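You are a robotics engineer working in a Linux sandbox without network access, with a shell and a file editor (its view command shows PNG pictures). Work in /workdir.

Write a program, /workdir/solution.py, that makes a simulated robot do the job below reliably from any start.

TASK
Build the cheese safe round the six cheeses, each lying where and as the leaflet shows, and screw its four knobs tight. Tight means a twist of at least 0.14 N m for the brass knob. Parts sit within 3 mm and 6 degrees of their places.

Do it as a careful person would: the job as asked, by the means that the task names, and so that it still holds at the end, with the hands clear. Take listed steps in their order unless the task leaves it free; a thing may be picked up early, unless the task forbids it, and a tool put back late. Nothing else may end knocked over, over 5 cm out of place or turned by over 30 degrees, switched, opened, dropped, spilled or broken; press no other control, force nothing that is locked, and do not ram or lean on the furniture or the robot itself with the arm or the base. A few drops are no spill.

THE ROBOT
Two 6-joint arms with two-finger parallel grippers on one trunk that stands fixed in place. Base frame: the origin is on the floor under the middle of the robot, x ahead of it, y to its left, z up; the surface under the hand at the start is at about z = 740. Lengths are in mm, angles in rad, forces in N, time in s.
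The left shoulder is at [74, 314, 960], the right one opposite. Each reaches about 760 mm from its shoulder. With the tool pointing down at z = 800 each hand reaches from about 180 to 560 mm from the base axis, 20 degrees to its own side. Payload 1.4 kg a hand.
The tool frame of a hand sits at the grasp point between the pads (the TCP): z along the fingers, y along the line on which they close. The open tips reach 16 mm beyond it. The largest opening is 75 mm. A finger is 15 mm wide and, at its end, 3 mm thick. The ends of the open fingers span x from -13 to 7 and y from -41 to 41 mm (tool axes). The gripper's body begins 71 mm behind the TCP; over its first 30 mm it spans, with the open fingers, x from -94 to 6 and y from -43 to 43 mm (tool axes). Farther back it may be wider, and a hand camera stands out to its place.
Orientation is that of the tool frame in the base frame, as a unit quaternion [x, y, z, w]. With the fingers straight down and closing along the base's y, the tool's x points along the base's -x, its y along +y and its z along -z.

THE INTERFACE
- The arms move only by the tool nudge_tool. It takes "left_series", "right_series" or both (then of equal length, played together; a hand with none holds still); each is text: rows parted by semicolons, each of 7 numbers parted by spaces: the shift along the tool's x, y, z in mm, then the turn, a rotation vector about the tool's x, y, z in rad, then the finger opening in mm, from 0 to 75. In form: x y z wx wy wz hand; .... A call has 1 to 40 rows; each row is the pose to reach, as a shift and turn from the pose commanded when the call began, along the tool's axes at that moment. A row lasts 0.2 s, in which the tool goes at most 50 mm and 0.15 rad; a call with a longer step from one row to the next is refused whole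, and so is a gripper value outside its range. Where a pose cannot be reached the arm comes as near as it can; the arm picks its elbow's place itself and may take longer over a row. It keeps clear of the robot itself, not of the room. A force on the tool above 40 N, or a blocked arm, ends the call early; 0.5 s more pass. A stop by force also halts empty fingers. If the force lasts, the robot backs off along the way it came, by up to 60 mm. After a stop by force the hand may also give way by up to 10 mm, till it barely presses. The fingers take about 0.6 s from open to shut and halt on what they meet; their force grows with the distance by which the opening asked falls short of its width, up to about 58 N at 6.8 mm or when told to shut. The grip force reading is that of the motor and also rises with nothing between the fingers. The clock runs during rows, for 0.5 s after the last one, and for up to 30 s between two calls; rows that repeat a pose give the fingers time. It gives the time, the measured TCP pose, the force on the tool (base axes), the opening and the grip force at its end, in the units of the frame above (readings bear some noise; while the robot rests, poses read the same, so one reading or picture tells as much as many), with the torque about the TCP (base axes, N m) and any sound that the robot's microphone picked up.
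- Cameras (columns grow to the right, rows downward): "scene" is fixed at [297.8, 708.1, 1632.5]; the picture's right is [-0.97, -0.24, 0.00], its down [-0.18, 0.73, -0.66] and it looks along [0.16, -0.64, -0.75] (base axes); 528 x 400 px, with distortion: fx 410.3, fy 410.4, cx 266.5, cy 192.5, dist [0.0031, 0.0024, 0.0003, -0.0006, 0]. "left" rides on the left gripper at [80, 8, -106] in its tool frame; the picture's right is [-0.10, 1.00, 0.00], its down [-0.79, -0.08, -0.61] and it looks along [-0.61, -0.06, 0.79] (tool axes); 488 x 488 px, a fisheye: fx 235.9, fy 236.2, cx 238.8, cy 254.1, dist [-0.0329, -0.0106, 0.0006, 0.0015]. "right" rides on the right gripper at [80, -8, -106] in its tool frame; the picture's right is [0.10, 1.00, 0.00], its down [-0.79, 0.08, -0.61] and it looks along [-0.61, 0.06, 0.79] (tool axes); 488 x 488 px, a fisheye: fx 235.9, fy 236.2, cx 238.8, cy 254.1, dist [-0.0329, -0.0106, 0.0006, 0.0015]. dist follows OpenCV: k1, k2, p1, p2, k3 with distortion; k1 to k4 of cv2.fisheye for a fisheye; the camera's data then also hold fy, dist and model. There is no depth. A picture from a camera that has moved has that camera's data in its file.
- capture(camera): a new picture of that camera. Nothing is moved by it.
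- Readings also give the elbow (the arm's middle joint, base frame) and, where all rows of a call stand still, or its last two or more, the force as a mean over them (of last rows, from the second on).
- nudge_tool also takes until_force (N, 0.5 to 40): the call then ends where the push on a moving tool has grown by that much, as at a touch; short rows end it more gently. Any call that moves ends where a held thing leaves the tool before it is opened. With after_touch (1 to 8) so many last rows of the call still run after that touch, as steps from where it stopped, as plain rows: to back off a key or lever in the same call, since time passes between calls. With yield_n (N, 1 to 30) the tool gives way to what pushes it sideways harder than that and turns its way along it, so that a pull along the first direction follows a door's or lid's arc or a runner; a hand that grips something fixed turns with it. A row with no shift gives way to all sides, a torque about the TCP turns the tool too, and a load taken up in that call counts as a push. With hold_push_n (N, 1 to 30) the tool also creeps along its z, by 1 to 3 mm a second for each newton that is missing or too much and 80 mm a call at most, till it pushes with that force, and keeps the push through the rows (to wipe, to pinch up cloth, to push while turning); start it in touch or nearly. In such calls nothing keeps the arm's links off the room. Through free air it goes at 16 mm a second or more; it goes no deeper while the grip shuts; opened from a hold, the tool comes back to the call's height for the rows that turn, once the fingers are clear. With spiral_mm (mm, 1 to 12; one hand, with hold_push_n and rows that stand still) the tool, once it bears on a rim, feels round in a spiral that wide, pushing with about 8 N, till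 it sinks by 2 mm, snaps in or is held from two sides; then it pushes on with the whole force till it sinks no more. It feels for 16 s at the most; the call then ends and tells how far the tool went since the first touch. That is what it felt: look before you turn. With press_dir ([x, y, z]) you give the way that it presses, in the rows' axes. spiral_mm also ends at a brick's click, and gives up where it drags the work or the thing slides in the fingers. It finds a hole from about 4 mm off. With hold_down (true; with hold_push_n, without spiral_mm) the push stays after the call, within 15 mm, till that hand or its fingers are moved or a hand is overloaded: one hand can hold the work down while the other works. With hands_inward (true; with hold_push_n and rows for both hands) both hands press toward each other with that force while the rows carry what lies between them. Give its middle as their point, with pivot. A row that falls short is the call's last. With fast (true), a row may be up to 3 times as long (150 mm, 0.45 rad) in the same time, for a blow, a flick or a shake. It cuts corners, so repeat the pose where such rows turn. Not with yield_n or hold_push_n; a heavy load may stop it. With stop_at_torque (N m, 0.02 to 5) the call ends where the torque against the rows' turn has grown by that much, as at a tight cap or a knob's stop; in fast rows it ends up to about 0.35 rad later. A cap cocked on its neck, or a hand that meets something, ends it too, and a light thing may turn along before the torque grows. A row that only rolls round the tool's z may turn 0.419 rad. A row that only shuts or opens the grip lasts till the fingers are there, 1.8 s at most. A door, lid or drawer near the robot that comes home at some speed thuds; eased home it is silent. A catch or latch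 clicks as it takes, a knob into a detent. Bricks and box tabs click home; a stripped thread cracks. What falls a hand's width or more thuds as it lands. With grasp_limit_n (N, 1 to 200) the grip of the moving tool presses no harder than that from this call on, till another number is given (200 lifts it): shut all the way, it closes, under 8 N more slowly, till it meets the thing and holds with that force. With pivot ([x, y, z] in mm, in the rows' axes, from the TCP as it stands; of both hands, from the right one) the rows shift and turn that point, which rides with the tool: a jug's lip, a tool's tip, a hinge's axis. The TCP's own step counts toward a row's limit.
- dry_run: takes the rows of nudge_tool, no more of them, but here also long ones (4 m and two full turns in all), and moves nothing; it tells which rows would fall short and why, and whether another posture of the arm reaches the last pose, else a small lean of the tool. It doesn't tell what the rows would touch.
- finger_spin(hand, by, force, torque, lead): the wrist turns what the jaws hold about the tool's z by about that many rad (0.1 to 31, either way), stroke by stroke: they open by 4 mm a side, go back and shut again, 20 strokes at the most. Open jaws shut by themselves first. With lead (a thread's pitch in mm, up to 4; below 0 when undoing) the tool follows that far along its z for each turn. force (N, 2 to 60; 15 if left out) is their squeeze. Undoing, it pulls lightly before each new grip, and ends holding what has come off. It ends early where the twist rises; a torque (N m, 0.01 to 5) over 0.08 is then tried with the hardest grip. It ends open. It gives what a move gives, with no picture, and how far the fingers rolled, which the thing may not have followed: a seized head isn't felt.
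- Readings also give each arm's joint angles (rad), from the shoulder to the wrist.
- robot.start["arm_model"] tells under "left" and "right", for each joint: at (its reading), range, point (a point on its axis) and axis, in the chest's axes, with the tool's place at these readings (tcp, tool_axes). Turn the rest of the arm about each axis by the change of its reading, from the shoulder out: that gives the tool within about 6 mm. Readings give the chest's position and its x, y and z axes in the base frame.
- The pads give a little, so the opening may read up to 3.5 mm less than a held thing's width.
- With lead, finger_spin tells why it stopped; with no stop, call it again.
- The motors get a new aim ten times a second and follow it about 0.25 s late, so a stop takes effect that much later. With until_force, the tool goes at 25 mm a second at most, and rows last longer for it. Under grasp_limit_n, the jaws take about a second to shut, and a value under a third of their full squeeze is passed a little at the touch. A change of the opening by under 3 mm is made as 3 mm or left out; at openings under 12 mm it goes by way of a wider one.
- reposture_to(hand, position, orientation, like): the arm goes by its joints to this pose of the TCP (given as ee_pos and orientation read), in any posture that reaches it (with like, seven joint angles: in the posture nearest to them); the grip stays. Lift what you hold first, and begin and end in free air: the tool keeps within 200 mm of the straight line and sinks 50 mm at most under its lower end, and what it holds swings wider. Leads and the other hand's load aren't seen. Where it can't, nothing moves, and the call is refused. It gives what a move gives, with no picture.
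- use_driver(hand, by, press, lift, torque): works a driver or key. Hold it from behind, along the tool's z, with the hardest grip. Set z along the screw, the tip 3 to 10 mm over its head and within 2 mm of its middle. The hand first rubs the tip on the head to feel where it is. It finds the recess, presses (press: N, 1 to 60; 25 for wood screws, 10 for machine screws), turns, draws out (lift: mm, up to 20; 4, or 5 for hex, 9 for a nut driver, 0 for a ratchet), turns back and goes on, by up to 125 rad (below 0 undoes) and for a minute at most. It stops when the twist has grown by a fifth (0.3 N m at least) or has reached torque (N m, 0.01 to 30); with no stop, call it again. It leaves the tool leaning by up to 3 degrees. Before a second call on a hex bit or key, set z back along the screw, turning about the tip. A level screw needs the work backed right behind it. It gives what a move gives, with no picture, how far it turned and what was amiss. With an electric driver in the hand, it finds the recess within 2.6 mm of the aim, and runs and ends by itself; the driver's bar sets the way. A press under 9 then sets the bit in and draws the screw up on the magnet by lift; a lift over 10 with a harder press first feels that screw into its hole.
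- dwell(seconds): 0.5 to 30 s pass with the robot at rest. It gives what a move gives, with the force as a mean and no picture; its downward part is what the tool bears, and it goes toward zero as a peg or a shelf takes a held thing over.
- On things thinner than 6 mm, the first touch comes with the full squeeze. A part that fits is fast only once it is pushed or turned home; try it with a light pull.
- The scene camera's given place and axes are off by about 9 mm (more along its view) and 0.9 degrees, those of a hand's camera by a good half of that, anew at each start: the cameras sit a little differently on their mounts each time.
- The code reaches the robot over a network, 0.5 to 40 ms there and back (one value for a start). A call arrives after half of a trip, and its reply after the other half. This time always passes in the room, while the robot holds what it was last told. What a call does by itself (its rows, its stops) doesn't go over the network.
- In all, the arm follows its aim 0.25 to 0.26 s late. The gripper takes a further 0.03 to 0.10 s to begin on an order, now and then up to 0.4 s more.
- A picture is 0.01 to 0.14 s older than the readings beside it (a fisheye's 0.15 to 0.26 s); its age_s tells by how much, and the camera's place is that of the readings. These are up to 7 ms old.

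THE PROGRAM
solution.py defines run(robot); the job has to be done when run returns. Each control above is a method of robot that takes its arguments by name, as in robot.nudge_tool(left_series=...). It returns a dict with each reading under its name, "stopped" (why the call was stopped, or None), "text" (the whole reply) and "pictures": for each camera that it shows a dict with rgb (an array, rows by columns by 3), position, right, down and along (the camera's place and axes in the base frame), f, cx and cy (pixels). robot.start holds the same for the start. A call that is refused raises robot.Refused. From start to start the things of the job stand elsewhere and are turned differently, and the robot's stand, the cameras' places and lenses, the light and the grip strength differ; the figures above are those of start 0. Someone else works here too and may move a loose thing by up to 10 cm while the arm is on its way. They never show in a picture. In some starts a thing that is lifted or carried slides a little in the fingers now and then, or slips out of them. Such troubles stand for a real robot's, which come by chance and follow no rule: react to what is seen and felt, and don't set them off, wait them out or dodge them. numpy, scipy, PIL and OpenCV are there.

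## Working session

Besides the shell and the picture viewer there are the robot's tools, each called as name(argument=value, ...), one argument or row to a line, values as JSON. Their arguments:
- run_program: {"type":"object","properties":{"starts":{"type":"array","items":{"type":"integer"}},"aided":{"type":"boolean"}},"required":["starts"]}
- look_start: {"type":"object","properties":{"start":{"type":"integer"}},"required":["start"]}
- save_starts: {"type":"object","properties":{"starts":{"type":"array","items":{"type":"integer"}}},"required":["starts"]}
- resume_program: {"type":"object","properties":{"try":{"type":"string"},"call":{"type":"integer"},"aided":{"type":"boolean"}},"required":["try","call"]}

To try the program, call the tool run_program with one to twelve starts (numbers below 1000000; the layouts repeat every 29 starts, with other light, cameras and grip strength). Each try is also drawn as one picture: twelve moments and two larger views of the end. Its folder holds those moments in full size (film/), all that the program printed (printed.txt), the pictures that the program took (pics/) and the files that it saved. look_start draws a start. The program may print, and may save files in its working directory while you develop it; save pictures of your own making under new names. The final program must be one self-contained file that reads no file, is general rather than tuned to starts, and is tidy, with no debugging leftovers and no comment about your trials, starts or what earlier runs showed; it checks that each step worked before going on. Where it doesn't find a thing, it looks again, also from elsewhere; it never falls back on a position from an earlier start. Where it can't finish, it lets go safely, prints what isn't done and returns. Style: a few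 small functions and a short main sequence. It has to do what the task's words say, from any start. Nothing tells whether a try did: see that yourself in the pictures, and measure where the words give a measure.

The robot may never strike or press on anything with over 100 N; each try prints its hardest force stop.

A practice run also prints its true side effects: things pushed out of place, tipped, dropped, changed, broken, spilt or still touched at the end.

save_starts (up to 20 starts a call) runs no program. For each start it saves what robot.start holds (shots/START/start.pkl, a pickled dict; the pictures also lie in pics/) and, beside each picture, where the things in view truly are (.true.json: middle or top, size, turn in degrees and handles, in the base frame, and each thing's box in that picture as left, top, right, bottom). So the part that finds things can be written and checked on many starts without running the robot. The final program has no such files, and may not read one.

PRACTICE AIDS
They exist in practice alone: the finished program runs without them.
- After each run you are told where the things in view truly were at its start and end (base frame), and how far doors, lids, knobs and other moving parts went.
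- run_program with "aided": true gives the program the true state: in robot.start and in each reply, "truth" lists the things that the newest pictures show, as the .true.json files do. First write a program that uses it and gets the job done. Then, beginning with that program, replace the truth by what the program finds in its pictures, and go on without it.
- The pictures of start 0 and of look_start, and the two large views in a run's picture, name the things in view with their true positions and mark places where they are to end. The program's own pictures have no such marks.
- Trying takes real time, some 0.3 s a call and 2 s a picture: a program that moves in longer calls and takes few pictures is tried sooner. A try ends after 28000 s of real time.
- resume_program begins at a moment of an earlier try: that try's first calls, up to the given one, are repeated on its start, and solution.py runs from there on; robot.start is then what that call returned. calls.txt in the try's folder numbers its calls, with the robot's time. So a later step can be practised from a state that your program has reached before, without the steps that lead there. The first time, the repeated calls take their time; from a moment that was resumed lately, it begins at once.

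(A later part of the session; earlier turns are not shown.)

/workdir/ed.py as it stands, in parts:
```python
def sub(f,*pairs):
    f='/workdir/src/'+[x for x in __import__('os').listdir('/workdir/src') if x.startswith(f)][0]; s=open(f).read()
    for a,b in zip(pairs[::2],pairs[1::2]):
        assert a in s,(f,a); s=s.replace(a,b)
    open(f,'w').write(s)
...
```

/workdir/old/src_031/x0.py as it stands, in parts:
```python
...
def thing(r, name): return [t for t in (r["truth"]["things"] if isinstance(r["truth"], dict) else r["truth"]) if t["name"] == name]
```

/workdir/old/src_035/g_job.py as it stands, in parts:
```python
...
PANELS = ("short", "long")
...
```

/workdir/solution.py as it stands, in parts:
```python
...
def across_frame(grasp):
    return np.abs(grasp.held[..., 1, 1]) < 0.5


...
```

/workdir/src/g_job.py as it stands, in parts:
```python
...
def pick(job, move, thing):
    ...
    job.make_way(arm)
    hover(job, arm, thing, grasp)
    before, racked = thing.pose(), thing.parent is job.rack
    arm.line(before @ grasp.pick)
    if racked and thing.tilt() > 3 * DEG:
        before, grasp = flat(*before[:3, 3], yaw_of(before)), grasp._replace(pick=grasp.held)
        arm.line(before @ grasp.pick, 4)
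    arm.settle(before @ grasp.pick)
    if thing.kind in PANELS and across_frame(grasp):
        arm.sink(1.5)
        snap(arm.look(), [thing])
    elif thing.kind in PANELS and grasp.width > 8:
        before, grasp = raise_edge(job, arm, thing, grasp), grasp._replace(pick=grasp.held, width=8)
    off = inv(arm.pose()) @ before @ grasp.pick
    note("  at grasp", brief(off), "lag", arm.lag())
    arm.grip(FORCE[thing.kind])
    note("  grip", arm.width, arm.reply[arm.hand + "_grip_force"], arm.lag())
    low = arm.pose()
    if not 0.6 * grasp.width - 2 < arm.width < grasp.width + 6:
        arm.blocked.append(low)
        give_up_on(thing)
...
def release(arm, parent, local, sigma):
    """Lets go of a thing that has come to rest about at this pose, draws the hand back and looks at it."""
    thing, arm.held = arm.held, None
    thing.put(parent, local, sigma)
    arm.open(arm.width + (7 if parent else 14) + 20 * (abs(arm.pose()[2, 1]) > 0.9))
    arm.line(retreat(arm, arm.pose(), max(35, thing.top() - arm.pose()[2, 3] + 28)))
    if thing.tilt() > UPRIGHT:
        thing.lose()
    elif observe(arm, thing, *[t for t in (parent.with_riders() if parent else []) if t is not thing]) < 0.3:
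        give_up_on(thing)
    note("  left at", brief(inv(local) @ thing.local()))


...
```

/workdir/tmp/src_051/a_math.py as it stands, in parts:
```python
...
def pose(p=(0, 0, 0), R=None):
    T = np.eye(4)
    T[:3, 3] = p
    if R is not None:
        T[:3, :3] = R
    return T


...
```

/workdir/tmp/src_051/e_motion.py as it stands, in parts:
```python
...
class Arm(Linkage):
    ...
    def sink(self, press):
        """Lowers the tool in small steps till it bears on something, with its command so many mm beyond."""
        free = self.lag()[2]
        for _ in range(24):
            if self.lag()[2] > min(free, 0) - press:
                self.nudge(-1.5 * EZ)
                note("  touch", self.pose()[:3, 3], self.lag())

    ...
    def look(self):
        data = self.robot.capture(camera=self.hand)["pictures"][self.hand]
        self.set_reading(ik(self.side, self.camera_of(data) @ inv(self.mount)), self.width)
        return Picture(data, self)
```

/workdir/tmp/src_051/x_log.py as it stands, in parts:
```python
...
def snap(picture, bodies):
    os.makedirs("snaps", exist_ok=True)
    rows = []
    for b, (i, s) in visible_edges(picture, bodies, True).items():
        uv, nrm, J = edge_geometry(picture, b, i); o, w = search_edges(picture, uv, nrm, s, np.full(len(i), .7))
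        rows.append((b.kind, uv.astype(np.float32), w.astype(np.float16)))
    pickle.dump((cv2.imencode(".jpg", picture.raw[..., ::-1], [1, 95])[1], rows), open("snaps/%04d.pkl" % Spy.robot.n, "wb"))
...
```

```bash
cd /workdir && cat src/h_main.py
```

```text
# ---------------------------------------------------------------- bringing the base and the panels within reach

def least_sum(cost):
    """For costs by thing and place, the least total and the thing that it gives to each place."""
    orders = np.array(list(itertools.permutations(range(len(cost)))))
    totals = cost[orders, np.arange(len(cost))].sum(1)
    return totals.min(0), orders[totals.argmin(0)]


def building_cost(job, kind, sites):
    """For each site of the base, what it would cost to bring the things of a kind to their places."""
    grasps, cost = GRASPS[kind], 60.0
    for arm in job.arms:
        take = np.array([grasps.taking(arm, thing.pose()) for thing in job.all(kind)])
        leave = np.array([grasps.leaving(arm, sites[:, None] @ alike(kind, place)[:, None, None]).min(0)
                          for place in PLACES[kind]])
        cost = np.minimum(cost, (np.minimum(take, DETOUR + 2 * grasps.cost)[:, None, None] + leave).min(-1))
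    return least_sum(cost)[0]


def site_cost(job, sites, short=8.0):
    """How hard the safe would be to build at each site, also if the base stopped a little short of it."""
    farther = shifted(sites, short * EX)
    cost = sum(np.maximum(building_cost(job, kind, sites), building_cost(job, kind, farther)) for kind in PANELS)
    for place in PLACES["knob"]:
        cost += np.min([600 / np.maximum(stroke_angles(arm, sites @ place).max(-1), 10) for arm in job.arms], 0)
    return cost + building_cost(job, "post", sites)


def room_for(job, *movers):
    """How far each cell of the grid lies from the things on the table that stay where they are."""
    return distances(~covered([t for t in job.on_table() if t not in movers]))


def in_the_way(room, thing, goals):
    """Whether a thing would come too near to another as it slides to each goal."""
    ways = np.array([[between(thing.pose(), goal, t) for t in np.linspace(0.15, 1, 7)] for goal in goals])
    return least_distance(room, thing, ways).min(1) < np.clip(least_distance(room, thing, thing.pose()) - 3, 2, 9)


def choose_site(job, gain):
    """Where on the table the safe is easiest to build; the base's present pose, unless another is clearly better."""
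    base, start, room = job.base, job.base.pose(), room_for(job, job.base, *job.all(*SMALL))
    sites = np.array([flat(x, y, TABLE, turn * DEG) for x in range(330, 560, 14) for y in range(-220, 130, 18)
                      for turn in np.arange(-90, 91, 15) + 15 * round(yaw_of(start) / DEG / 15)])
    spare = np.minimum(distances(job.table) - 5, room - 15)
    sites = np.array([start, *sites[in_parts(lambda part: least_distance(spare, base, part), sites) > 0]])
    cost = in_parts(lambda part: site_cost(job, part) + 100 * in_the_way(room, base, part), sites)
    cost += [gain + np.dot(gap(start, site), (0.01, 3)) for site in sites]
    cost[:1] = site_cost(job, sites[:1], 0)
    cost += 60 / np.maximum(least_distance(room, base, sites), 1)
    note("site", brief(start), cost[0], "->", brief(sites[cost.argmin()]), cost.min(), len(sites))
    return sites[cost.argmin()]


def pinch_wall(job, arm, thing, wall):
    """Sinks one finger into a socket or slot, and pinches the wall beside it."""
    hover(job, arm, thing, wall)
    arm.line(shifted(thing.pose() @ wall.pick, 15 * EZ))
    observe(arm, *thing.with_riders())
    arm.settle(shifted(thing.pose() @ wall.pick, 12 * EZ), 0.5, 4)
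    arm.nudge(-14.5 * EZ, step=3)
    note("  in socket", *arm.miss(thing.pose() @ wall.pick), arm.lag())
    if arm.miss(thing.pose() @ wall.pick)[0][2] < -4:
        arm.blocked.append(arm.pose())
        raise Trouble("a finger missed its hole in the " + thing.kind)
    for force in (6, 18, 60 if thing is job.base else 25):
        arm.grip(force)
    note("  grip", arm.width, arm.lag())
    if not -4 < arm.width - wall.width < 7:
        arm.blocked.append(arm.pose())
        raise Trouble("the fingers missed the wall of the " + thing.kind)


def haul(holds, start, goal, drag):
    """Moves the hands on a thing in stages; they make up for how far the pull bends them, and bear down a little."""
    ways = {arm: unit(((goal - start) @ hold)[:3, 3] * (1, 1, 0)) for arm, hold in holds.items()}
    pulls = dict.fromkeys(holds, drag)
    for part in (*np.linspace(0, 1, int(max(gap(start, goal) / np.r_[35, 0.12])) + 2)[1:], 1, 1):
        tools = {arm: between(start, goal, part) @ hold for arm, hold in holds.items()}
        aims = {arm: arm.aim_for(T, pulls[arm] * ways[arm] - 5 * EZ) for arm, T in tools.items()}
        play({arm: [between(arm.aim, aim, t) for t in eased(6)] for arm, aim in aims.items()})
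        pulls = {arm: np.clip(pulls[arm] + 0.25 * arm.miss(T)[0] @ ways[arm], 0, 3 * drag) for arm, T in tools.items()}
        note("  hauled", part, *[(round(pulls[arm], 1), *arm.miss(between(start, goal, part) @ hold), arm.reply[arm.hand + "_wrist_force"], arm.width) for arm, hold in holds.items()])
    play({arm: [between(arm.aim, arm.aim_for(pose(arm.pose()[:3, 3], (goal @ hold)[:3, :3])), t) for t in eased(4)]
          for arm, hold in holds.items()})


def slide(job, thing, walls, goal):
    """Slides a thing over the table, as far toward a goal as the hands keep their pinch on its walls."""
    for arm, wall in walls.items():
        pinch_wall(job, arm, thing, wall)
    holds, sigma = {arm: inv(thing.pose()) @ arm.pose() for arm in walls}, lying(4, 2)
    try:
        haul(holds, thing.pose(), goal, 6.0 if thing is job.base else 1.5)
    except Trouble as trouble:
        print("The %s stopped short: %s" % (thing.kind, trouble))
        sigma = lying(10, 5)
    poses = [arm.pose() @ inv(holds[arm]) for arm in [arm for arm in holds if arm.width > 8] or holds]
    T = between(poses[0], poses[-1], 0.5)
    thing.put(None, flat(*T[:2, 3], TABLE, yaw_of(T)), sigma)
    for arm, wall in walls.items():
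        arm.open(max(wall.width, arm.width) + 6)
    for arm in walls:
        arm.line(retreat(arm, shifted(arm.pose(), 10 * EZ), 40))
    if min([observe(arm, *thing.with_riders()) for arm in walls]) < 0.4:
        thing.lose()
    note("  slid to", brief(thing.pose()), brief(goal), brief(T))


def plan_pull(job, site):
    """A wall for each hand, and the pose up to which they can pull the base toward its site."""
    grasps, terrain = GRASPS["base"], job.terrain(job.base, *job.all(*SMALL))
    way = np.array([between(job.base.pose(), site, t) for t in np.linspace(0, 1, 6)])
    tools = way[:, None] @ grasps.pick
    left, right = (np.maximum.accumulate(awkwardness(arm, tools, 22, 12, terrain) + grasps.cost) for arm in job.arms)
    for k in range(len(way) - 1, 0, -1):
        cost = left[k][:, None] + right[k]
        for pair in zip(*np.unravel_index(np.argsort(cost, None)[:np.isfinite(cost).sum()], cost.shape)):
            balls = [np.array([arm_balls(arm, arm.joints_for(tools[n, g])) for n in (0, k)]) for arm, g in zip(job.arms, pair)]
            if np.linalg.norm(balls[0][:, None] - balls[1][:, :, None], axis=3).min() > 125:
                note("PULL", k, pair, cost[pair])
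                return dict(zip(job.arms, map(grasps.only, pair))), way[k]
    return plan_tow(job, site, terrain)


def plan_tow(job, site, terrain):
    """A short pull by one hand, which can only draw the base toward the socket that it holds."""
    grasps, start = GRASPS["base"], job.base.pose()
    goals = np.array([start @ pose(45 * unit(apply(tool, 12 * EZ) * (1, 1, 0))) for tool in grasps.pick])
    cost = np.array([sum(awkwardness(arm, T @ grasps.pick, 22, 12, terrain) for T in (start, goals)) for arm in job.arms])
    cost += grasps.cost + np.linalg.norm((goals - site)[:, :2, 3], axis=1) / 5
    cost[:, in_the_way(room_for(job, job.base, *job.all(*SMALL)), job.base, goals)] = np.inf
    k, g = np.unravel_index(cost.argmin(), cost.shape)
    if np.isinf(cost[k, g]):
        raise Trouble("the base is out of reach")
    note("PULL tow", k, g, cost[k, g])
    return {job.arms[k]: grasps.only(g)}, goals[g]


def lanes(job, thing, walls, goals):
    """What a sliding thing and the hands on it sweep, with a margin; and the part of that which they draw near to."""
    way = np.array([between(A, B, t) for A, B in zip([thing.pose(), *goals], goals) for t in np.linspace(0, 1, 10)])
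    swept = np.any([covered([thing], T) for T in way], 0)
    hands = placed(hand_cloud(22), way[:10, None] @ [wall.pick for wall in walls.values()]).reshape(-1, 3)
    swept[cells(hands[hands[:, 2] < TABLE + 52])] = True
    near = distances(~swept)
    return near < 24, near < np.minimum(15, distances(~covered([thing])) - 3)


def taking_cost(job, thing, *without, built=False):
    terrain, grasps = job.terrain(thing, *without, built=built), grasps_for(thing)
    return min(grasps.taking(arm, thing.pose(), terrain).min() for arm in job.arms)


def can_take(job, thing, *without):
    return np.isfinite(taking_cost(job, thing, *without))


def make_room(job, thing):
    """Sets neighbours of a thing aside, if they leave the hands no way to it."""
    def far(other):
        return other.shape.distance(apply(inv(other.pose()), thing.pose()[None, :3, 3]))[0]
    loose = [t for t in job.all(*PLACES) if t.parent is not job.base or t.kind in CHEESES and can_take(job, t)]
    loose = [t for t in loose if not (thing.kind in PANELS and t.kind in PANELS) or can_take(job, t)]
    near = sorted((t for t in loose if t is not thing), key=far)[:5]
    for blockers in itertools.chain(*(itertools.combinations(near, n) for n in range(5))):
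        if can_take(job, thing, *blockers):
            for other in sorted(blockers, key=lambda t: t.pose()[0, 3]):
                if other.parent is job.rack:
                    turn_rack(job, other)
                set_aside(job, other, goals_of(job, other.kind), np.linalg.norm(GRID - thing.pose()[:2, 3], axis=2) < 200)
            return


def clear_away(job, thing, lane, way):
    if thing.parent is None and (covered([thing]) & way).any():
        make_room(job, thing)
        set_aside(job, thing, goals_of(job, thing.kind), lane)


def keep_in_reach(job, thing):
    """Sets a small thing aside if the safe would stand in the hands' way to it."""
    now, later = (taking_cost(job, thing, job.base, *job.all(*SMALL), built=built) for built in (False, True))
    if later > now + 5:
        make_room(job, thing)
        lane = np.any([covered([job.base], between(job.base.pose(), job.site, t)) for t in (0, 0.5, 1)], 0)
        set_aside(job, thing, goals_of(job, thing.kind), distances(~lane) < 40)


def clear_and_slide(job, thing, small, walls, *goals):
    """Clears the small things from the way through all the goals, and slides a thing to the first."""
    for other in sorted(small, key=lambda t: t.pose()[0, 3]):
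        persist(job, clear_away, other, *lanes(job, thing, walls, goals))
    checkpoint(job, "cleared")
    for arm in job.arms:
        job.park(arm)
    slide(job, thing, walls, goals[0])


def pull_base(job, gain):
    """Pulls the base toward where the arms reach all round it; tells whether it was there already."""
    job.site = choose_site(job, gain)
    for thing in job.all(*SMALL):
        persist(job, keep_in_reach, thing)
    if gap(job.site, job.base.pose())[0] == 0:
        return True
    clear_and_slide(job, job.base, job.all(*SMALL), *plan_pull(job, job.site), job.site)
    return False


def rack_places(job, wanted, room):
    """Poses for the rack, its present one first, and how ill each suits its panels and the table's tidiness."""
    rack, start = job.rack, job.rack.pose()
    shifts = np.vstack([(0, 0), *(disc(far, n=12) for far in (16, 34, 56, 80))])
    poses = np.array([start] + [shifted(job.rack_home @ flat(0, 0, 0, turn * DEG), (x, y, 0))
                                for x, y in shifts for turn in range(-60, 61, 10)])
    short = np.array([start, *shifted(poses[1:], 7 * EX)])
    astray = np.array([max(gap(job.rack_home, T) / np.r_[42, 25 * DEG]) for T in poses])
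    cost = 4.0 * (astray > 1) if wanted else 50 * (astray > 1) + 3 * astray
    cost[1:] += [3 + np.dot(gap(start, T), (0.02, 2)) for T in poses[1:]] + 100 * in_the_way(room, rack, poses[1:])
    for panel in job.all(*PANELS):
        if panel.parent is rack:
            take = grasps_for(panel).taking(job.left, np.array([poses, short]) @ panel.local())
            cost += np.minimum(take.min(2), 50 if panel is wanted else 5).mean(0)
    return poses, cost


def turn_rack(job, wanted=None):
    """Slides the rack if a panel is hard to take, or, with none wanted, back near its first place; tells if it did."""
    if wanted and grasps_for(wanted).taking(job.left, wanted.pose()).min() < 4:
        return False
    rack, small = job.rack, [t for t in job.all(*SMALL) if t.parent is None and can_take(job, t)]
    poses, cost = rack_places(job, wanted, room_for(job, rack, *small))
    panels, around = job.terrain(rack, *small), job.terrain(*rack.with_riders(), *small)
    walls, best = GRASPS[rack.kind], Move(cost[0], None, None, None)
    entries = [walls.taking(arm, poses[0], panels) for arm in job.arms]
    for k, (arm, entry) in itertools.product(np.argsort(cost), zip(job.arms, entries)):
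        usable = np.flatnonzero(cost[k] + 0.3 * entry < best.cost)
        if len(usable):
            way = np.array([[between(poses[0], poses[k], t)] for t in (0.25, 0.5, 0.75, 1)])
            total = cost[k] + 0.3 * (entry[usable] + walls.only(usable).leaving(arm, way, around, 15).max(0))
            if total.min() < best.cost:
                best = Move(total.min(), arm, walls.only(usable[total.argmin()]), poses[k])
    note("RACK", cost[0], best.cost, *([brief(inv(job.rack_home) @ best.goal)[[0, 1, 5]].round(), best.arm.hand[0], round(best.grasp.pick[0, 3]), round(np.arcsin(best.grasp.pick[2, 1]) / DEG)] if best.arm else []))
    if best.arm:
        clear_and_slide(job, rack, small, {best.arm: best.grasp}, best.goal)
    return bool(best.arm)


# ---------------------------------------------------------------- building

DEPTH = {"post": TENON, "short": POST_HEIGHT, "long": POST_HEIGHT, "roof": STUD, "knob": STUD - ROOF_THICK - THREAD}
PLAY = {"post": spread(0.8, 0.8, 0.3, 0.6, 0.6, 2), "short": spread(1, 0.6, 0.3, 0.5, 0.2, 0.5),
        "long": spread(1, 0.6, 0.3, 0.5, 0.2, 0.4), "roof": lying(1, 0.5), "knob": spread(1, 1, 1, 1, 1, 0)}
LAYER = dict(zip(PLACES, (0, 0, 0, 1, 2, 2, 2, 3, 3, 3, 4, 4)))
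PROBES = [(0, 0), (0, 0)] + [r * np.array([np.cos(a), np.sin(a)]) for r, n in ((1.3, 6), (2.6, 10))
                             for a in np.arange(n) * 2 * np.pi / n]


def guides_of(job, kind, local):
    """The posts along which a part slides to its place."""
    reach = {"post": 0, "knob": 20, "roof": 150}.get(kind, 110)
    return [p for p in job.all("post") if p.parent is job.base and np.linalg.norm((p.local() - local)[:2, 3]) < reach]


def mouth(job, local, guides):
    """A place on the base, shifted and turned as the tops of the guiding posts lean."""
    if not guides:
        return job.base.pose() @ local
< truncated lines 273-275 >
...p.conj(here - here.mean())))
    shift = there.mean() - here.mean() * np.exp(1j * turn)
    return job.base.pose() @ flat(shift.real, shift.imag, 0, turn) @ local


def waiting_place(arm, goal):
    """A place over a goal from which the camera sees it, and where the held part can't meet the shelf or a stud."""
    kind, behind = arm.held.kind, unit(holding(arm, goal)[:3, 0] * (1, 1, 0))
    asides = {"post": [(-15, -15, 0), (-20, -3, 0), (-3, -20, 0)] @ goal[:3, :3].T, "knob": [0 * EZ],
              "roof": [80 * behind, 40 * behind, 0 * EZ]}.get(kind, [18 * goal[:3, 1], -18 * goal[:3, 1]])
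    places = np.array([shifted(goal, aside + (DEPTH[kind] + 16) * EZ) for aside in asides])
    return places[np.minimum(arm.reach(places @ inv(arm.held.local())), 0.06 if kind == "roof" else 0.3).argmax()]


def feel_stud(job, knob, top):
    """Learns from a knob's resting on its stud how far from the camera it is held, which pictures tell poorly."""
    knob.loosen(spread(0.3, 0, 1.5, 0, 0, 0))
    foot = knob.pose()[:3, 3]
    job.belief.learn(np.r_[EZ, np.cross(foot, EZ)] @ (knob.jacobian() - job.base.jacobian()), top - foot[2], 0.25)


def peck(arm, rim):
    """Lowers the tool in small steps, steering it till the held part is at the rim; tells whether that bears it."""
    free = arm.lag()
    for _ in range(7):
        shift = arm.miss(rim)[0]
        arm.nudge(0.6 * shift * (1, 1, 0) * (shift[2] < -0.3) - 2 * EZ)
        *aside, sunk = arm.miss(rim)[0]
        note("     step", -arm.miss(rim)[0], arm.lag())
        halted = arm.lag()[2] < -4.5 and sunk < shift[2] + 0.8
        skids = np.hypot(*aside) > 2.7 and (arm.lag() - free)[2] < -2.5
        if sunk > 4.6 or halted or skids or arm.held.kind in PANELS and np.linalg.norm(arm.lag() - free) > 5:
            break
    return sunk < 2.5 and (halted or skids)


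def in_line(thing, goal):
    """Whether a part on its way down still lies along its socket, grooves or studs."""
    aside, turn = np.linalg.norm((thing.pose() - goal)[:2, 3]), gap(thing.pose(), goal)[1]
    return aside < (4.8 if thing.kind == "roof" else 8) and (turn < 3 * DEG or thing.kind in ("post", "knob"))


def enter(job, arm, local):
    """Feels the held part into the mouth of its socket, grooves or holes, with a look at each try."""
    thing, depth, guides = arm.held, DEPTH[arm.held.kind], guides_of(job, arm.held.kind, local)
    job.go(arm, holding(arm, waiting_place(arm, mouth(job, local, guides))))
    for post in guides:
        post.loosen(0.5 * PLAY["post"])
    check_hold(job, arm, job.base, local)
    note("  over", brief(inv(mouth(job, local, guides)) @ thing.pose()))
    if thing is job.roof or thing.kind in PANELS:
        arm.line(holding(arm, mouth(job, local, guides), depth + 14))
    arm.nudge(*arm.miss(holding(arm, mouth(job, local, guides), depth + 4)), step=8)
    check_hold(job, arm, job.base, local)
    for x, y in PROBES:
        rim = holding(arm, shifted(mouth(job, local, guides), (x, y, 0)), depth)
        arm.settle(shifted(rim, 3 * EZ), 0.5)
        note("  try", x, y, brief(inv(mouth(job, local, guides)) @ thing.pose()))
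        bears = peck(arm, rim)
        check_hold(job, arm, job.base, local)
        note("   ->", brief(inv(mouth(job, local, guides)) @ thing.pose()), arm.lag())
        goal = job.base.pose() @ local
        if (thing.pose() - goal)[2, 3] < depth - 3.8 and in_line(thing, goal):
            return
        if thing.kind == "knob" and bears:
            feel_stud(job, thing, goal[2, 3] + depth)
        arm.nudge((rim - arm.commanded())[2, 3] * EZ + 6 * EZ)
    raise Trouble("the %s won't go in" % thing.kind)


def plug(job, arm, local):
    """Puts the held part into its place and lowers it till it bears."""
    enter(job, arm, local)
    thing, goal = arm.held, job.base.pose() @ local
    if thing.kind in PANELS:
        arm.line(holding(arm, goal, POST_HEIGHT - 18), 7)
        if check_hold(job, arm, job.base, local) < 0.45 or not in_line(thing, goal):
            raise Trouble("a corner of the panel has missed its groove")
    for _ in range(12):
        height = (thing.pose() - goal)[2, 3]
        if height > 10 and arm.lag()[2] > -5:
            arm.line(holding(arm, goal, max(height - 35, 4)), 7)
        elif height > -1.5 and arm.lag()[2] > (-2.5 if height < 2 else -7):
            arm.nudge(-2.5 * EZ)
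    check_hold(job, arm, job.base, local)
    note("  home", brief(inv(goal) @ thing.pose()), arm.lag())
    if (thing.pose() - goal)[2, 3] > (7 if thing.kind in PANELS else 3) or not in_line(thing, goal):
        raise Trouble("the %s sticks on its way down" % thing.kind)
    release(arm, job.base, local, PLAY[thing.kind])


def misfit(thing, place):
    """How far a thing on the base lies from a place, in mm; a turn of 5 degrees counts as 3 mm."""
    shift, turn = min((gap(thing.local(), T) for T in alike(thing.kind, place)), key=lambda miss: miss[1])
    return max(shift, 0.6 * turn / DEG * (TURNS.get(thing.kind) != 12))


def on_support(job, kind, place):
    """A place on the base; one on the shelf is shifted and turned as far as the shelf is."""
    errors = alike("shelf", job.shelf.local() @ inv(PLACES["shelf"][0]))
    return min(errors, key=lambda T: abs(yaw_of(T))) @ place if LAYER[kind] == 2 else place


def off_place(job, thing):
    place = min(PLACES[thing.kind], key=lambda T: gap(T, thing.local())[0])
    return max(misfit(thing, place), misfit(thing, on_support(job, thing.kind, place)))


def left_to_do(job, kind):
    """The things of a kind that are not in a place, and the places that are not filled."""
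    def sits(thing, place):
        return thing.parent is job.base and thing not in job.askew and misfit(thing, place) < 12
    return ([t for t in job.all(kind) if not any(sits(t, T) for T in PLACES[kind])],
            [T for T in PLACES[kind] if not any(sits(t, T) for t in job.all(kind))])


def next_move(job, kind):
    """Pairs the things of a kind with their places, and tells which to move first, where to and how."""
    things, places = left_to_do(job, kind)
    moves = [[plan_move(job, thing, alike(kind, job.base.pose() @ T)) for T in places] for thing in things]
    order = least_sum(np.minimum([[move.cost for move in row] for row in moves], DETOUR + 3))[1]

    def urgency(option):
        thing, place, move = option
        near, far = (np.linalg.norm(T[:2, 3] - (60, 300)) for T in (thing.pose(), job.base.pose() @ place))
        return (near if kind in PANELS else 1000 * (move.cost > DETOUR + 3) - far) - 2000 * (thing.parent is None)
    return min(((things[i], places[j], moves[i][j]) for j, i in enumerate(order)), key=urgency)


def install(job, kind):
    """Brings one more thing of a kind to its place; by way of the table, if no grasp suits both ends."""
    thing, place, move = next_move(job, kind)
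    if thing.parent is job.rack and turn_rack(job, thing):
        recover(job)
        move = move._replace(arm=None)
    if move.arm is None:
        make_room(job, thing)
        move = plan_move(job, thing, alike(kind, job.base.pose() @ place))
    for detours in range(2):
        if move.cost > (DETOUR + 3 if thing.parent is not job.base and not detours else 40):
            set_aside(job, thing, alike(kind, job.base.pose() @ place))
            move = plan_move(job, thing, alike(kind, job.base.pose() @ place))
    arm = pick(job, move, thing)
    local = min(alike(kind, place), key=lambda T: gap(job.base.pose() @ T, move.goal)[1])
    local = between(local, on_support(job, kind, local), 0.5)
    job.unchecked.add(thing)
    for attempt in range(2):
        try:
            return plug(job, arm, local) if kind in DEPTH else lay(job, arm, job.base, local)
        except Trouble as trouble:
            note("trouble", trouble)
            draw_back(job, arm)
            if attempt or job.missing():
                raise
            report(job, trouble)


def inspect(job, things):
    """Checks from two sides that these things are on the base; notes which of the loose ones lie askew."""
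    loose, rest = [t for t in things if t.kind not in DEPTH], [t for t in job.base.with_riders() if t not in things]
    for thing in loose:
        thing.loosen(lying(0.8, 1.5))
    matches = []
    for picture in view(job, apply(job.base.pose(), max(t.local()[2, 3] for t in things) * EZ), 2, 150):
        match_up(picture, *rest, *picture.arm.parts)
        matches.append([match_up(picture, thing, enough=0.45 if thing in loose else -1) for thing in things])
        snap(picture, job.base.with_riders())
    job.checks.update(things)
    job.unchecked.difference_update(things)
    walled_in = any(t.kind in DEPTH for t in job.base.with_riders())
    for thing, match in zip(things, np.max(matches, 0)):
        note("  inspected", thing.kind, brief(thing.local())[[0, 1, 5]], off_place(job, thing), match)
        if match < (0.3 if thing in loose else 0.25):
            thing.lose()
            job.unchecked.add(thing)
        elif thing in loose and off_place(job, thing) > (3.2 if walled_in else min(2.2 + 0.2 * job.checks[thing], 2.8)):
            job.askew.add(thing)


def advance(job):
    """Takes the next step of the leaflet, once the earlier ones are checked; tells whether all parts are in place."""
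    kind = next((kind for kind in PLACES if left_to_do(job, kind)[0]), None)
    built = [t for t in job.all(*PLACES) if t.parent is job.base and job.roof.parent is not job.base]
    open_to_view = [t for t in built if LAYER[t.kind] or job.shelf not in built]
    on_top = [t for t in built if LAYER[kind] < LAYER[t.kind] < LAYER["post"]]
    if any(LAYER[t.kind] < LAYER[kind] or off_place(job, t) > 3 for t in job.unchecked.intersection(open_to_view)):
        inspect(job, [t for t in open_to_view if t in job.unchecked or t.kind in (LIFT if kind == "roof" else CHEESES)])
    elif on_top:
        set_aside(job, on_top[-1], goals_of(job, on_top[-1].kind))
    elif kind:
        checkpoint(job, kind + "#")
        install(job, kind)
    return kind is None


# ---------------------------------------------------------------- the knobs

STROKES = np.array([[pinch((0, 0, 13 - THREAD), yaw, tilt) for yaw in range(360, -360, -10)]
                    for tilt in range(-20, 41, 10)])
TIGHT = 0.2  # N m, with a margin over the 0.14 asked for


def can_turn(arm, tools):
    return np.minimum(arm.reach(tools), arm.reach(above(tools, 30)) + 0.05) > 0.1


def stroke_angles(arm, places):
    """For each tilt of the hand, the longest stroke round a knob in degrees, less a little for the tilt."""
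    free, run, longest = can_turn(arm, places[..., None, None, :, :] @ STROKES), 0, 0
    for k in range(free.shape[-1]):
        run = (run + 10) * free[..., k]
        longest = np.maximum(longest, run)
    return np.minimum(longest - 10, 220) - np.abs(np.arange(-20, 41, 10))


def plan_stroke(job, place):
    """The arm and the run of tool poses that turn a knob farthest in one stroke."""
    arm = max(job.arms, key=lambda arm: stroke_angles(arm, place).max())
    tools = place @ STROKES[stroke_angles(arm, place).argmax()]
    stops = np.flatnonzero(np.r_[True, ~can_turn(arm, tools), True])
    k = np.diff(stops).argmax()
    if stops[k + 1] - stops[k] < 6:
        raise Trouble("a knob is out of reach")
    return arm, tools[stops[k]:stops[k + 1] - 1]


def wrench(arm, path):
    """Turns the knob on slowly with a full grip, and tells the twist that it bears."""
    arm.grip(55)
    play({arm: [fk(arm.side, q) for q in np.linspace(path[0], path[1], 4)]})
    twists = []
    for k in (1, 2, 3):
        arm.follow(path[k:k + 2], 0.5)
        twists.append(arm.reply[arm.hand + "_moment"][2])
    return twists


def screw(job, knob):
    """Screws a knob down stroke by stroke till it is tight; the pads slip before the thread could strip."""
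    seat = min(PLACES["knob"], key=lambda T: gap(T, knob.local())[0])
    arm, tools = plan_stroke(job, flat(*knob.pose()[:2, 3], (job.base.pose() @ seat)[2, 3]))
    note("SCREW", arm.hand, len(tools) * 10 - 10, np.arccos(-tools[0][2, 2]) / DEG)
    job.make_way(arm)
    arm.opening, before = 33.0, knob.pose()
    for T in (tools[-1], tools[0]):
        job.go(arm, retreat(arm, T, 30))
        observe(arm, knob, *[t for t in job.base.with_riders() if t is not knob])
    path = np.array([arm.joints_for(T) for T in shifted(tools, (knob.pose() - before)[:3, 3] * (1, 1, 0))])
    arm.glide(fk(arm.side, path[0]))
    for stroke in range(int(3600 / (10 * len(path) - 10)) + 2):
        arm.grip(FORCE["knob"])
        if abs(arm.width - 21) > 3:
            raise Trouble("the fingers missed a knob")
        snug = arm.follow(path, 2, stop_at_torque=0.15)
        k = np.linalg.norm(path - arm.q, axis=1).argmin()
        note("  stroke", stroke, k, snug, arm.width, arm.reply[arm.hand + "_moment"][2], arm.lag())
        arm.open(33)
        arm.follow(np.vstack([ik(arm.side, arm.aim), path[k::-1]]), 2)
        if snug:
            twists = wrench(arm, path)
            note("  twists", twists, "after turns", (stroke * (len(path) - 1) + k) / 36)
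            arm.open(33)
            arm.follow(path[4::-1], 2)
            if np.mean(sorted(twists)[1:]) > TIGHT:
                knob.put(job.base, flat(*knob.local()[:2, 3], seat[2, 3] - THREAD), spread(1, 1, 3, 1, 1, 0))
                arm.line(retreat(arm, arm.pose(), 35))
                observe(arm, knob, job.roof)
                note("  knob at", brief(inv(seat) @ knob.local()))
                return job.tight.add(knob)
    raise Trouble("a knob doesn't come tight")


# ---------------------------------------------------------------- the job

def bring_base(job):
    job.rack_home = persist(job, lambda job: job.rack.pose())
    for gain in (4, 8, 8, 8, 12, 12, 20, 20):
        if persist(job, pull_base, gain):
            return


def build(job):
    for _ in range(60):
        if persist(job, advance):
            return
    raise Hopeless("some part won't sit in its place")


def finish(job):
    """Screws the knobs tight, and puts the panels' rack back if it had to be moved far."""
    checkpoint(job, "built")
    for knob in job.all("knob"):
        persist(job, screw, knob)
    if persist(job, turn_rack):
        persist(job, turn_rack)


def stand_clear(job):
    """Sets down what the hands hold and parks them."""
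    for arm in job.arms * 3:
        try:
            draw_back(job, arm)
            if arm.held:
                put_down(job, arm)
            job.park(arm)
        except (Trouble, arm.robot.Refused) as trouble:
            report(job, trouble)


def run(robot):
    job = Job(robot)
    try:
        survey(job)
        bring_base(job)
        build(job)
        finish(job)
    except (Hopeless, Trouble) as trouble:
        parts = [t.kind for kind in PLACES for t in left_to_do(job, kind)[0]]
        print("Not done: %s. Parts not in place: %s. Knobs not tight: %d." % (trouble, parts, 4 - len(job.tight)))
    if job.table is not None:
        stand_clear(job)
```

```bash
cd /workdir && python - <<'E'
import sys; sys.path.insert(0,'/workdir')
from ed import *
sub('g', '''    if thing.kind in PANELS and across_frame(grasp):
        arm.sink(1.5)
        snap(arm.look(), [thing])
    elif thing.kind in PANELS and grasp.width > 8:
''', '''    if thing.kind in PANELS and grasp.width > 8:
''')
sub('g', ' + 20 * (abs(arm.pose()[2, 1]) > 0.9))', ')')
E
grep -n "arm.open(arm.width + (7" src/g_job.py; sed -n 288,362p src/g_job.py; cat src/x2.py; cat go.sh build.sh; cat src/x_log.py
```

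```text
469:    arm.open(arm.width + (7 if parent else 14))
        bound = before + in_parts(lambda part: usable.leaving(arm, part[:, None], rise=rise), goals)
        for chunk in np.array_split(np.argsort(bound, None), bound.size // 100 + 1):
            k, g = np.unravel_index(chunk, bound.shape) if bound.size else ([], [])
            if not len(k) or bound[k[0], g[0]] + 0.4 > best.cost or np.isinf(bound[k[0], g[0]]):
                break
            cost = before[k, g] + usable.only(g).leaving(arm, goals[k], terrain, rise)
            if cost.min() < best.cost:
                best = Move(cost.min(), arm, usable.only(g[cost.argmin()]), goals[k[cost.argmin()]])
    return best


def least_distance(distance, thing, poses):
    """The least value of a map under a thing, for each pose."""
    cloud = np.vstack([thing.shape.cloud * (k, k, 0) for k in (1, 0.5)])
    return distance[cells(placed(cloud[np.unique(cloud // 12, axis=0, return_index=True)[1]], poses))].min(-1)


def onward_cost(job, thing, stops, goals):
    """What it would cost to bring a thing from each of some places to one of its goals."""
    def cost(part):
        free = grasps.taking(arm, part) + leave
        best = np.argsort(free)[:, :4]
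        return np.minimum(free.min(1) + 20, (grasps.only(best).taking(arm, part, later) + leave[best]).min(1))
    terrain, later, grasps, least = job.terrain(thing), job.terrain(thing, built=True), GRASPS[thing.kind], 60.0
    for arm in job.arms:
        leave = np.minimum(np.min([grasps.leaving(arm, goal, terrain) for goal in goals], 0), 30)
        least = np.minimum(least, in_parts(cost, stops))
    return least


def stopovers(job, thing, goals, keep_free=False):
    """Free places on the table for a thing, and how ill each suits it on its way to one of its goals."""
    kind, spots, taken = thing.kind, GRID[::7, ::7], covered([t for t in job.on_table() if t is not thing]) | keep_free
    room = np.minimum(distances(job.table) - 5, distances(~taken))
    yaws = np.arange(0, 2 * np.pi / TURNS.get(kind, 2) - 0.1, np.pi / 6)
    stops = np.array([flat(x, y, TABLE - thing.shape.low[2], yaw)
                      for x, y in spots[(room[cells(spots)] > 25) & (spots[..., 0] < 640)] for yaw in yaws])
    stops = stops[in_parts(lambda part: least_distance(room, thing, part), stops) > (15 if kind in SMALL else 25)]
    stops = stops[np.argsort(np.linalg.norm((2 * stops - thing.pose() - goals[0])[:, :2, 3], axis=1))[:480 * len(yaws)]]
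    stops = np.random.default_rng(0).permutation(stops)[:160 * len(yaws)]
    if not len(stops):
        raise Trouble("there is no room on the table for the " + kind)
    cost = onward_cost(job, thing, stops, goals) + 60 / np.clip(least_distance(room, thing, stops), 20, 60)
    cost += np.linalg.norm(stops[:, :2, 3] - goals[0, :2, 3], axis=1) / 300
    stops = np.array([alike(kind, T) for T in stops])
    return stops.reshape(-1, 4, 4), np.repeat(cost, stops.shape[1])


def tipping_axis(T):
    """The axis of its own about which a thing in this pose has been tipped."""
    return unit(np.cross(T[2, :3], EZ)) if T[2, 2] > -0.96 else EY


def tipped(thing, stops, cost, axes, most):
    """The best places, also with the thing tipped about axes of its own: a hand may not turn far enough to right it."""
    best, angles = np.argsort(cost)[:480], np.arange(0, most, np.pi / (14 if thing.kind in SMALL else 2))
    rests = [inv(resting(thing.shape)) @ resting(thing.shape, rot(angle * axis)) for axis in axes for angle in angles]
    poses = np.concatenate([stops[best] @ rest for rest in rests])
    tilt = np.arccos(np.clip(poses[:, 2, 2], -1, 1))
    top_ahead = 1 + poses[:, 0, 2]  # what stays on its side is easiest to right with its top toward the robot
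    return poses, np.tile(cost[best], len(rests)) + 12 * tilt + 10 * (tilt > 0.8) * top_ahead


# ---------------------------------------------------------------- taking and leaving

PADS = pose(10 * EZ, rot(-35 * DEG * EY))  # what a held thing turns about; z is the camera's line of sight


def hover(job, arm, thing, grasp):
    """Brings the open fingers over a thing, and takes a close look at it."""
    root = thing if thing.parent in (None, job.base) else thing.parent
    arm.opening = grasp.width + 2 * FINGER_GAP
    for _ in range(3):
        before = thing.pose()
        job.go(arm, retreat(arm, before @ grasp.pick, max(35, thing.top() - (before @ grasp.pick)[2, 3] + 32)))
def experiment(robot, job):
    stage = json.load(open("/workdir/tmp/conf.json")).get("load", "ck_none.pkl").split("ck_")[-1][:-4]
    if job is None:
        job = Job(robot); survey(job); checkpoint(job, "survey")
    for arm in job.arms:
        arm.robot = robot; arm.reply = robot.start if stage != "none" else arm.reply
    try:
        if stage in ("none", "survey", "cleared"):
            bring_base(job); checkpoint(job, "based")
        build(job)
        finish(job)
        note("ALL DONE")
    except Hopeless as trouble:
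        note("NOT DONE", trouble); checkpoint(job, "failed")
    stand_clear(job)
    for t in job.things:
        if t.parent is job.base: note("final", t.kind, brief(t.local()))
#!/bin/bash
# usage: go.sh experiment [run checkpoint [start]]
cd /workdir; ./build.sh $1 >/dev/null
if [ -n "$2" ]; then d=$(ls -d runs/$(printf %03d $2)_start${4:-*}); echo "{\"load\": \"/workdir/$d/ck_$3.pkl\"}" > tmp/conf.json; echo $d $(grep "CHECKPOINT $3\$" $d/notes.txt); else echo '{}' > tmp/conf.json; fi
#!/bin/bash
# usage: build.sh [experiment file]
cd /workdir
if [ -n "$1" ]; then cat src/[a-h]_*.py src/x_log.py src/$1.py > solution.py; else cat src/[a-h]_*.py > solution.py; fi
python -c "import ast;ast.parse(open('solution.py').read())"; wc -l solution.py


import pickle, time, os, io, json
class Spy:
    def __init__(s, robot, n=0): s.r, s.start, s.Refused, s.log, s.n = robot, robot.start, robot.Refused, [robot.start], n
    def __getattr__(s, name):
        def call(**kw):
            s.n += 1
            r = getattr(s.r, name)(**kw); k = dict(r, call=name, args=kw, n=s.n)
            k.pop("pictures", None)
            if "t" in r: Spy.t = r["t"]
            if r.get("stopped") or "out of reach" in r.get("text", ""): note("!!", r.get("stopped"), [l for l in r["text"].split("\n") if "reach" in l])
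            s.log.append(k); s.last = r; return r
        return call
Spy.t, Spy.robot = 0, None
T0 = time.time()
np.set_printoptions(precision=2, suppress=True, linewidth=200)
def note(*a):
    with open("notes.txt", "a") as f:
        f.write("[%4d %5.0f] " % (Spy.robot.n, Spy.t) + " ".join(str(round(float(x), 2) if isinstance(x, (float, np.floating)) else x) for x in a) + "\n")
Picture.__getstate__ = lambda s: {k: v for k, v in s.__dict__.items() if k != "rgb"}
Picture.__setstate__ = lambda s, d: s.__dict__.update(d, rgb=cv2.GaussianBlur(d["raw"].astype(np.float32), (0, 0), 0.6))
class Dump(pickle.Pickler):
    def persistent_id(s, o):
        if isinstance(o, Spy): return "robot"
        if isinstance(o, dict) and "left_ee_pos" in o and "pictures" in o: return "start"
        if isinstance(o, Shape): return "shape:" + next(k for k, v in SHAPES.items() if v is o)
        if isinstance(o, type) and globals().get(o.__name__) is o and o.__module__ == Spy.__module__: return "class:" + o.__name__
class Load(pickle.Unpickler):
    def persistent_load(s, k):
        return Spy.robot if k == "robot" else getattr(Spy.robot, "start", None) if k == "start" else SHAPES[k[6:]] if k.startswith("shape:") else globals()[k[6:]]
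def checkpoint(job, name):
    import gzip; name = name.replace("#", str(Spy.robot.n))
    with gzip.open("ck_%s.pkl" % name, "wb", 1) as f: Dump(f).dump((Spy.robot.n, job))
    note("CHECKPOINT", name)
def restore(path):
    import gzip
    n, job = Load(gzip.open(path, "rb")).load()
    if Spy.robot: Spy.robot.n = n
    job.map_room(job.table)
    for arm in job.arms:
        arm.__dict__.setdefault("blocked", []); arm.__dict__.setdefault("overrun", np.zeros(3)); arm.__dict__.setdefault("held_width", arm.width)
        if not hasattr(arm, "trim"):
            b = job.belief; arm.trim = b.add((1.5, 1.5, 1.5)); i = np.arange(len(b.mean)); f = arm.foot.index.start
            i[f:f + 3], i[arm.trim] = i[arm.trim].copy(), i[f:f + 3].copy(); b.mean, b.cov = b.mean[i], b.cov[np.ix_(i, i)]
    for t in job.things: t.__dict__.setdefault("trail", []); t.__dict__.setdefault("losses", 0)
    if not hasattr(job, "slots"):
        job.rack = job.things[4]; job.site = job.base.pose(); job.rack_home = job.rack.pose()
        job.slots = {t: [(t.parent, t.local())] for t in job.things if t.parent in job.things[3:5]}
        job.unchecked, job.checks, job.askew, job.tight = set(), Counter(), set(), set()
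    return job
def snap(picture, bodies):
    os.makedirs("snaps", exist_ok=True)
    rows = []
    for b, (i, s) in visible_edges(picture, bodies, True).items():
        uv, nrm, J = edge_geometry(picture, b, i); o, w = search_edges(picture, uv, nrm, s, np.full(len(i), .7))
        rows.append((b.kind, uv.astype(np.float32), w.astype(np.float16)))
    pickle.dump((cv2.imencode(".jpg", picture.raw[..., ::-1], [1, 95])[1], rows), open("snaps/%04d.pkl" % Spy.robot.n, "wb"))
def brief(T):
    return np.append(T[:3, 3], rotvec(T[:3, :3]) / DEG).round(1)
def run(robot):
    conf = json.load(open("/workdir/tmp/conf.json"))
    Spy.robot = robot = Spy(robot)
    try:
        job = restore(conf["load"]) if conf.get("load") else None
        experiment(robot, job)
    except Exception:
        import traceback; note(traceback.format_exc())
    finally:
        pickle.dump(robot.log[1:], open("log.pkl", "wb")); note("real time", time.time() - T0, "cpu", time.process_time(), "MB", __import__("resource").getrusage(0).ru_maxrss // 1024)
def print(*a): note("PRINT", *a) if not str(a[0]).startswith("Trouble") else 0
```

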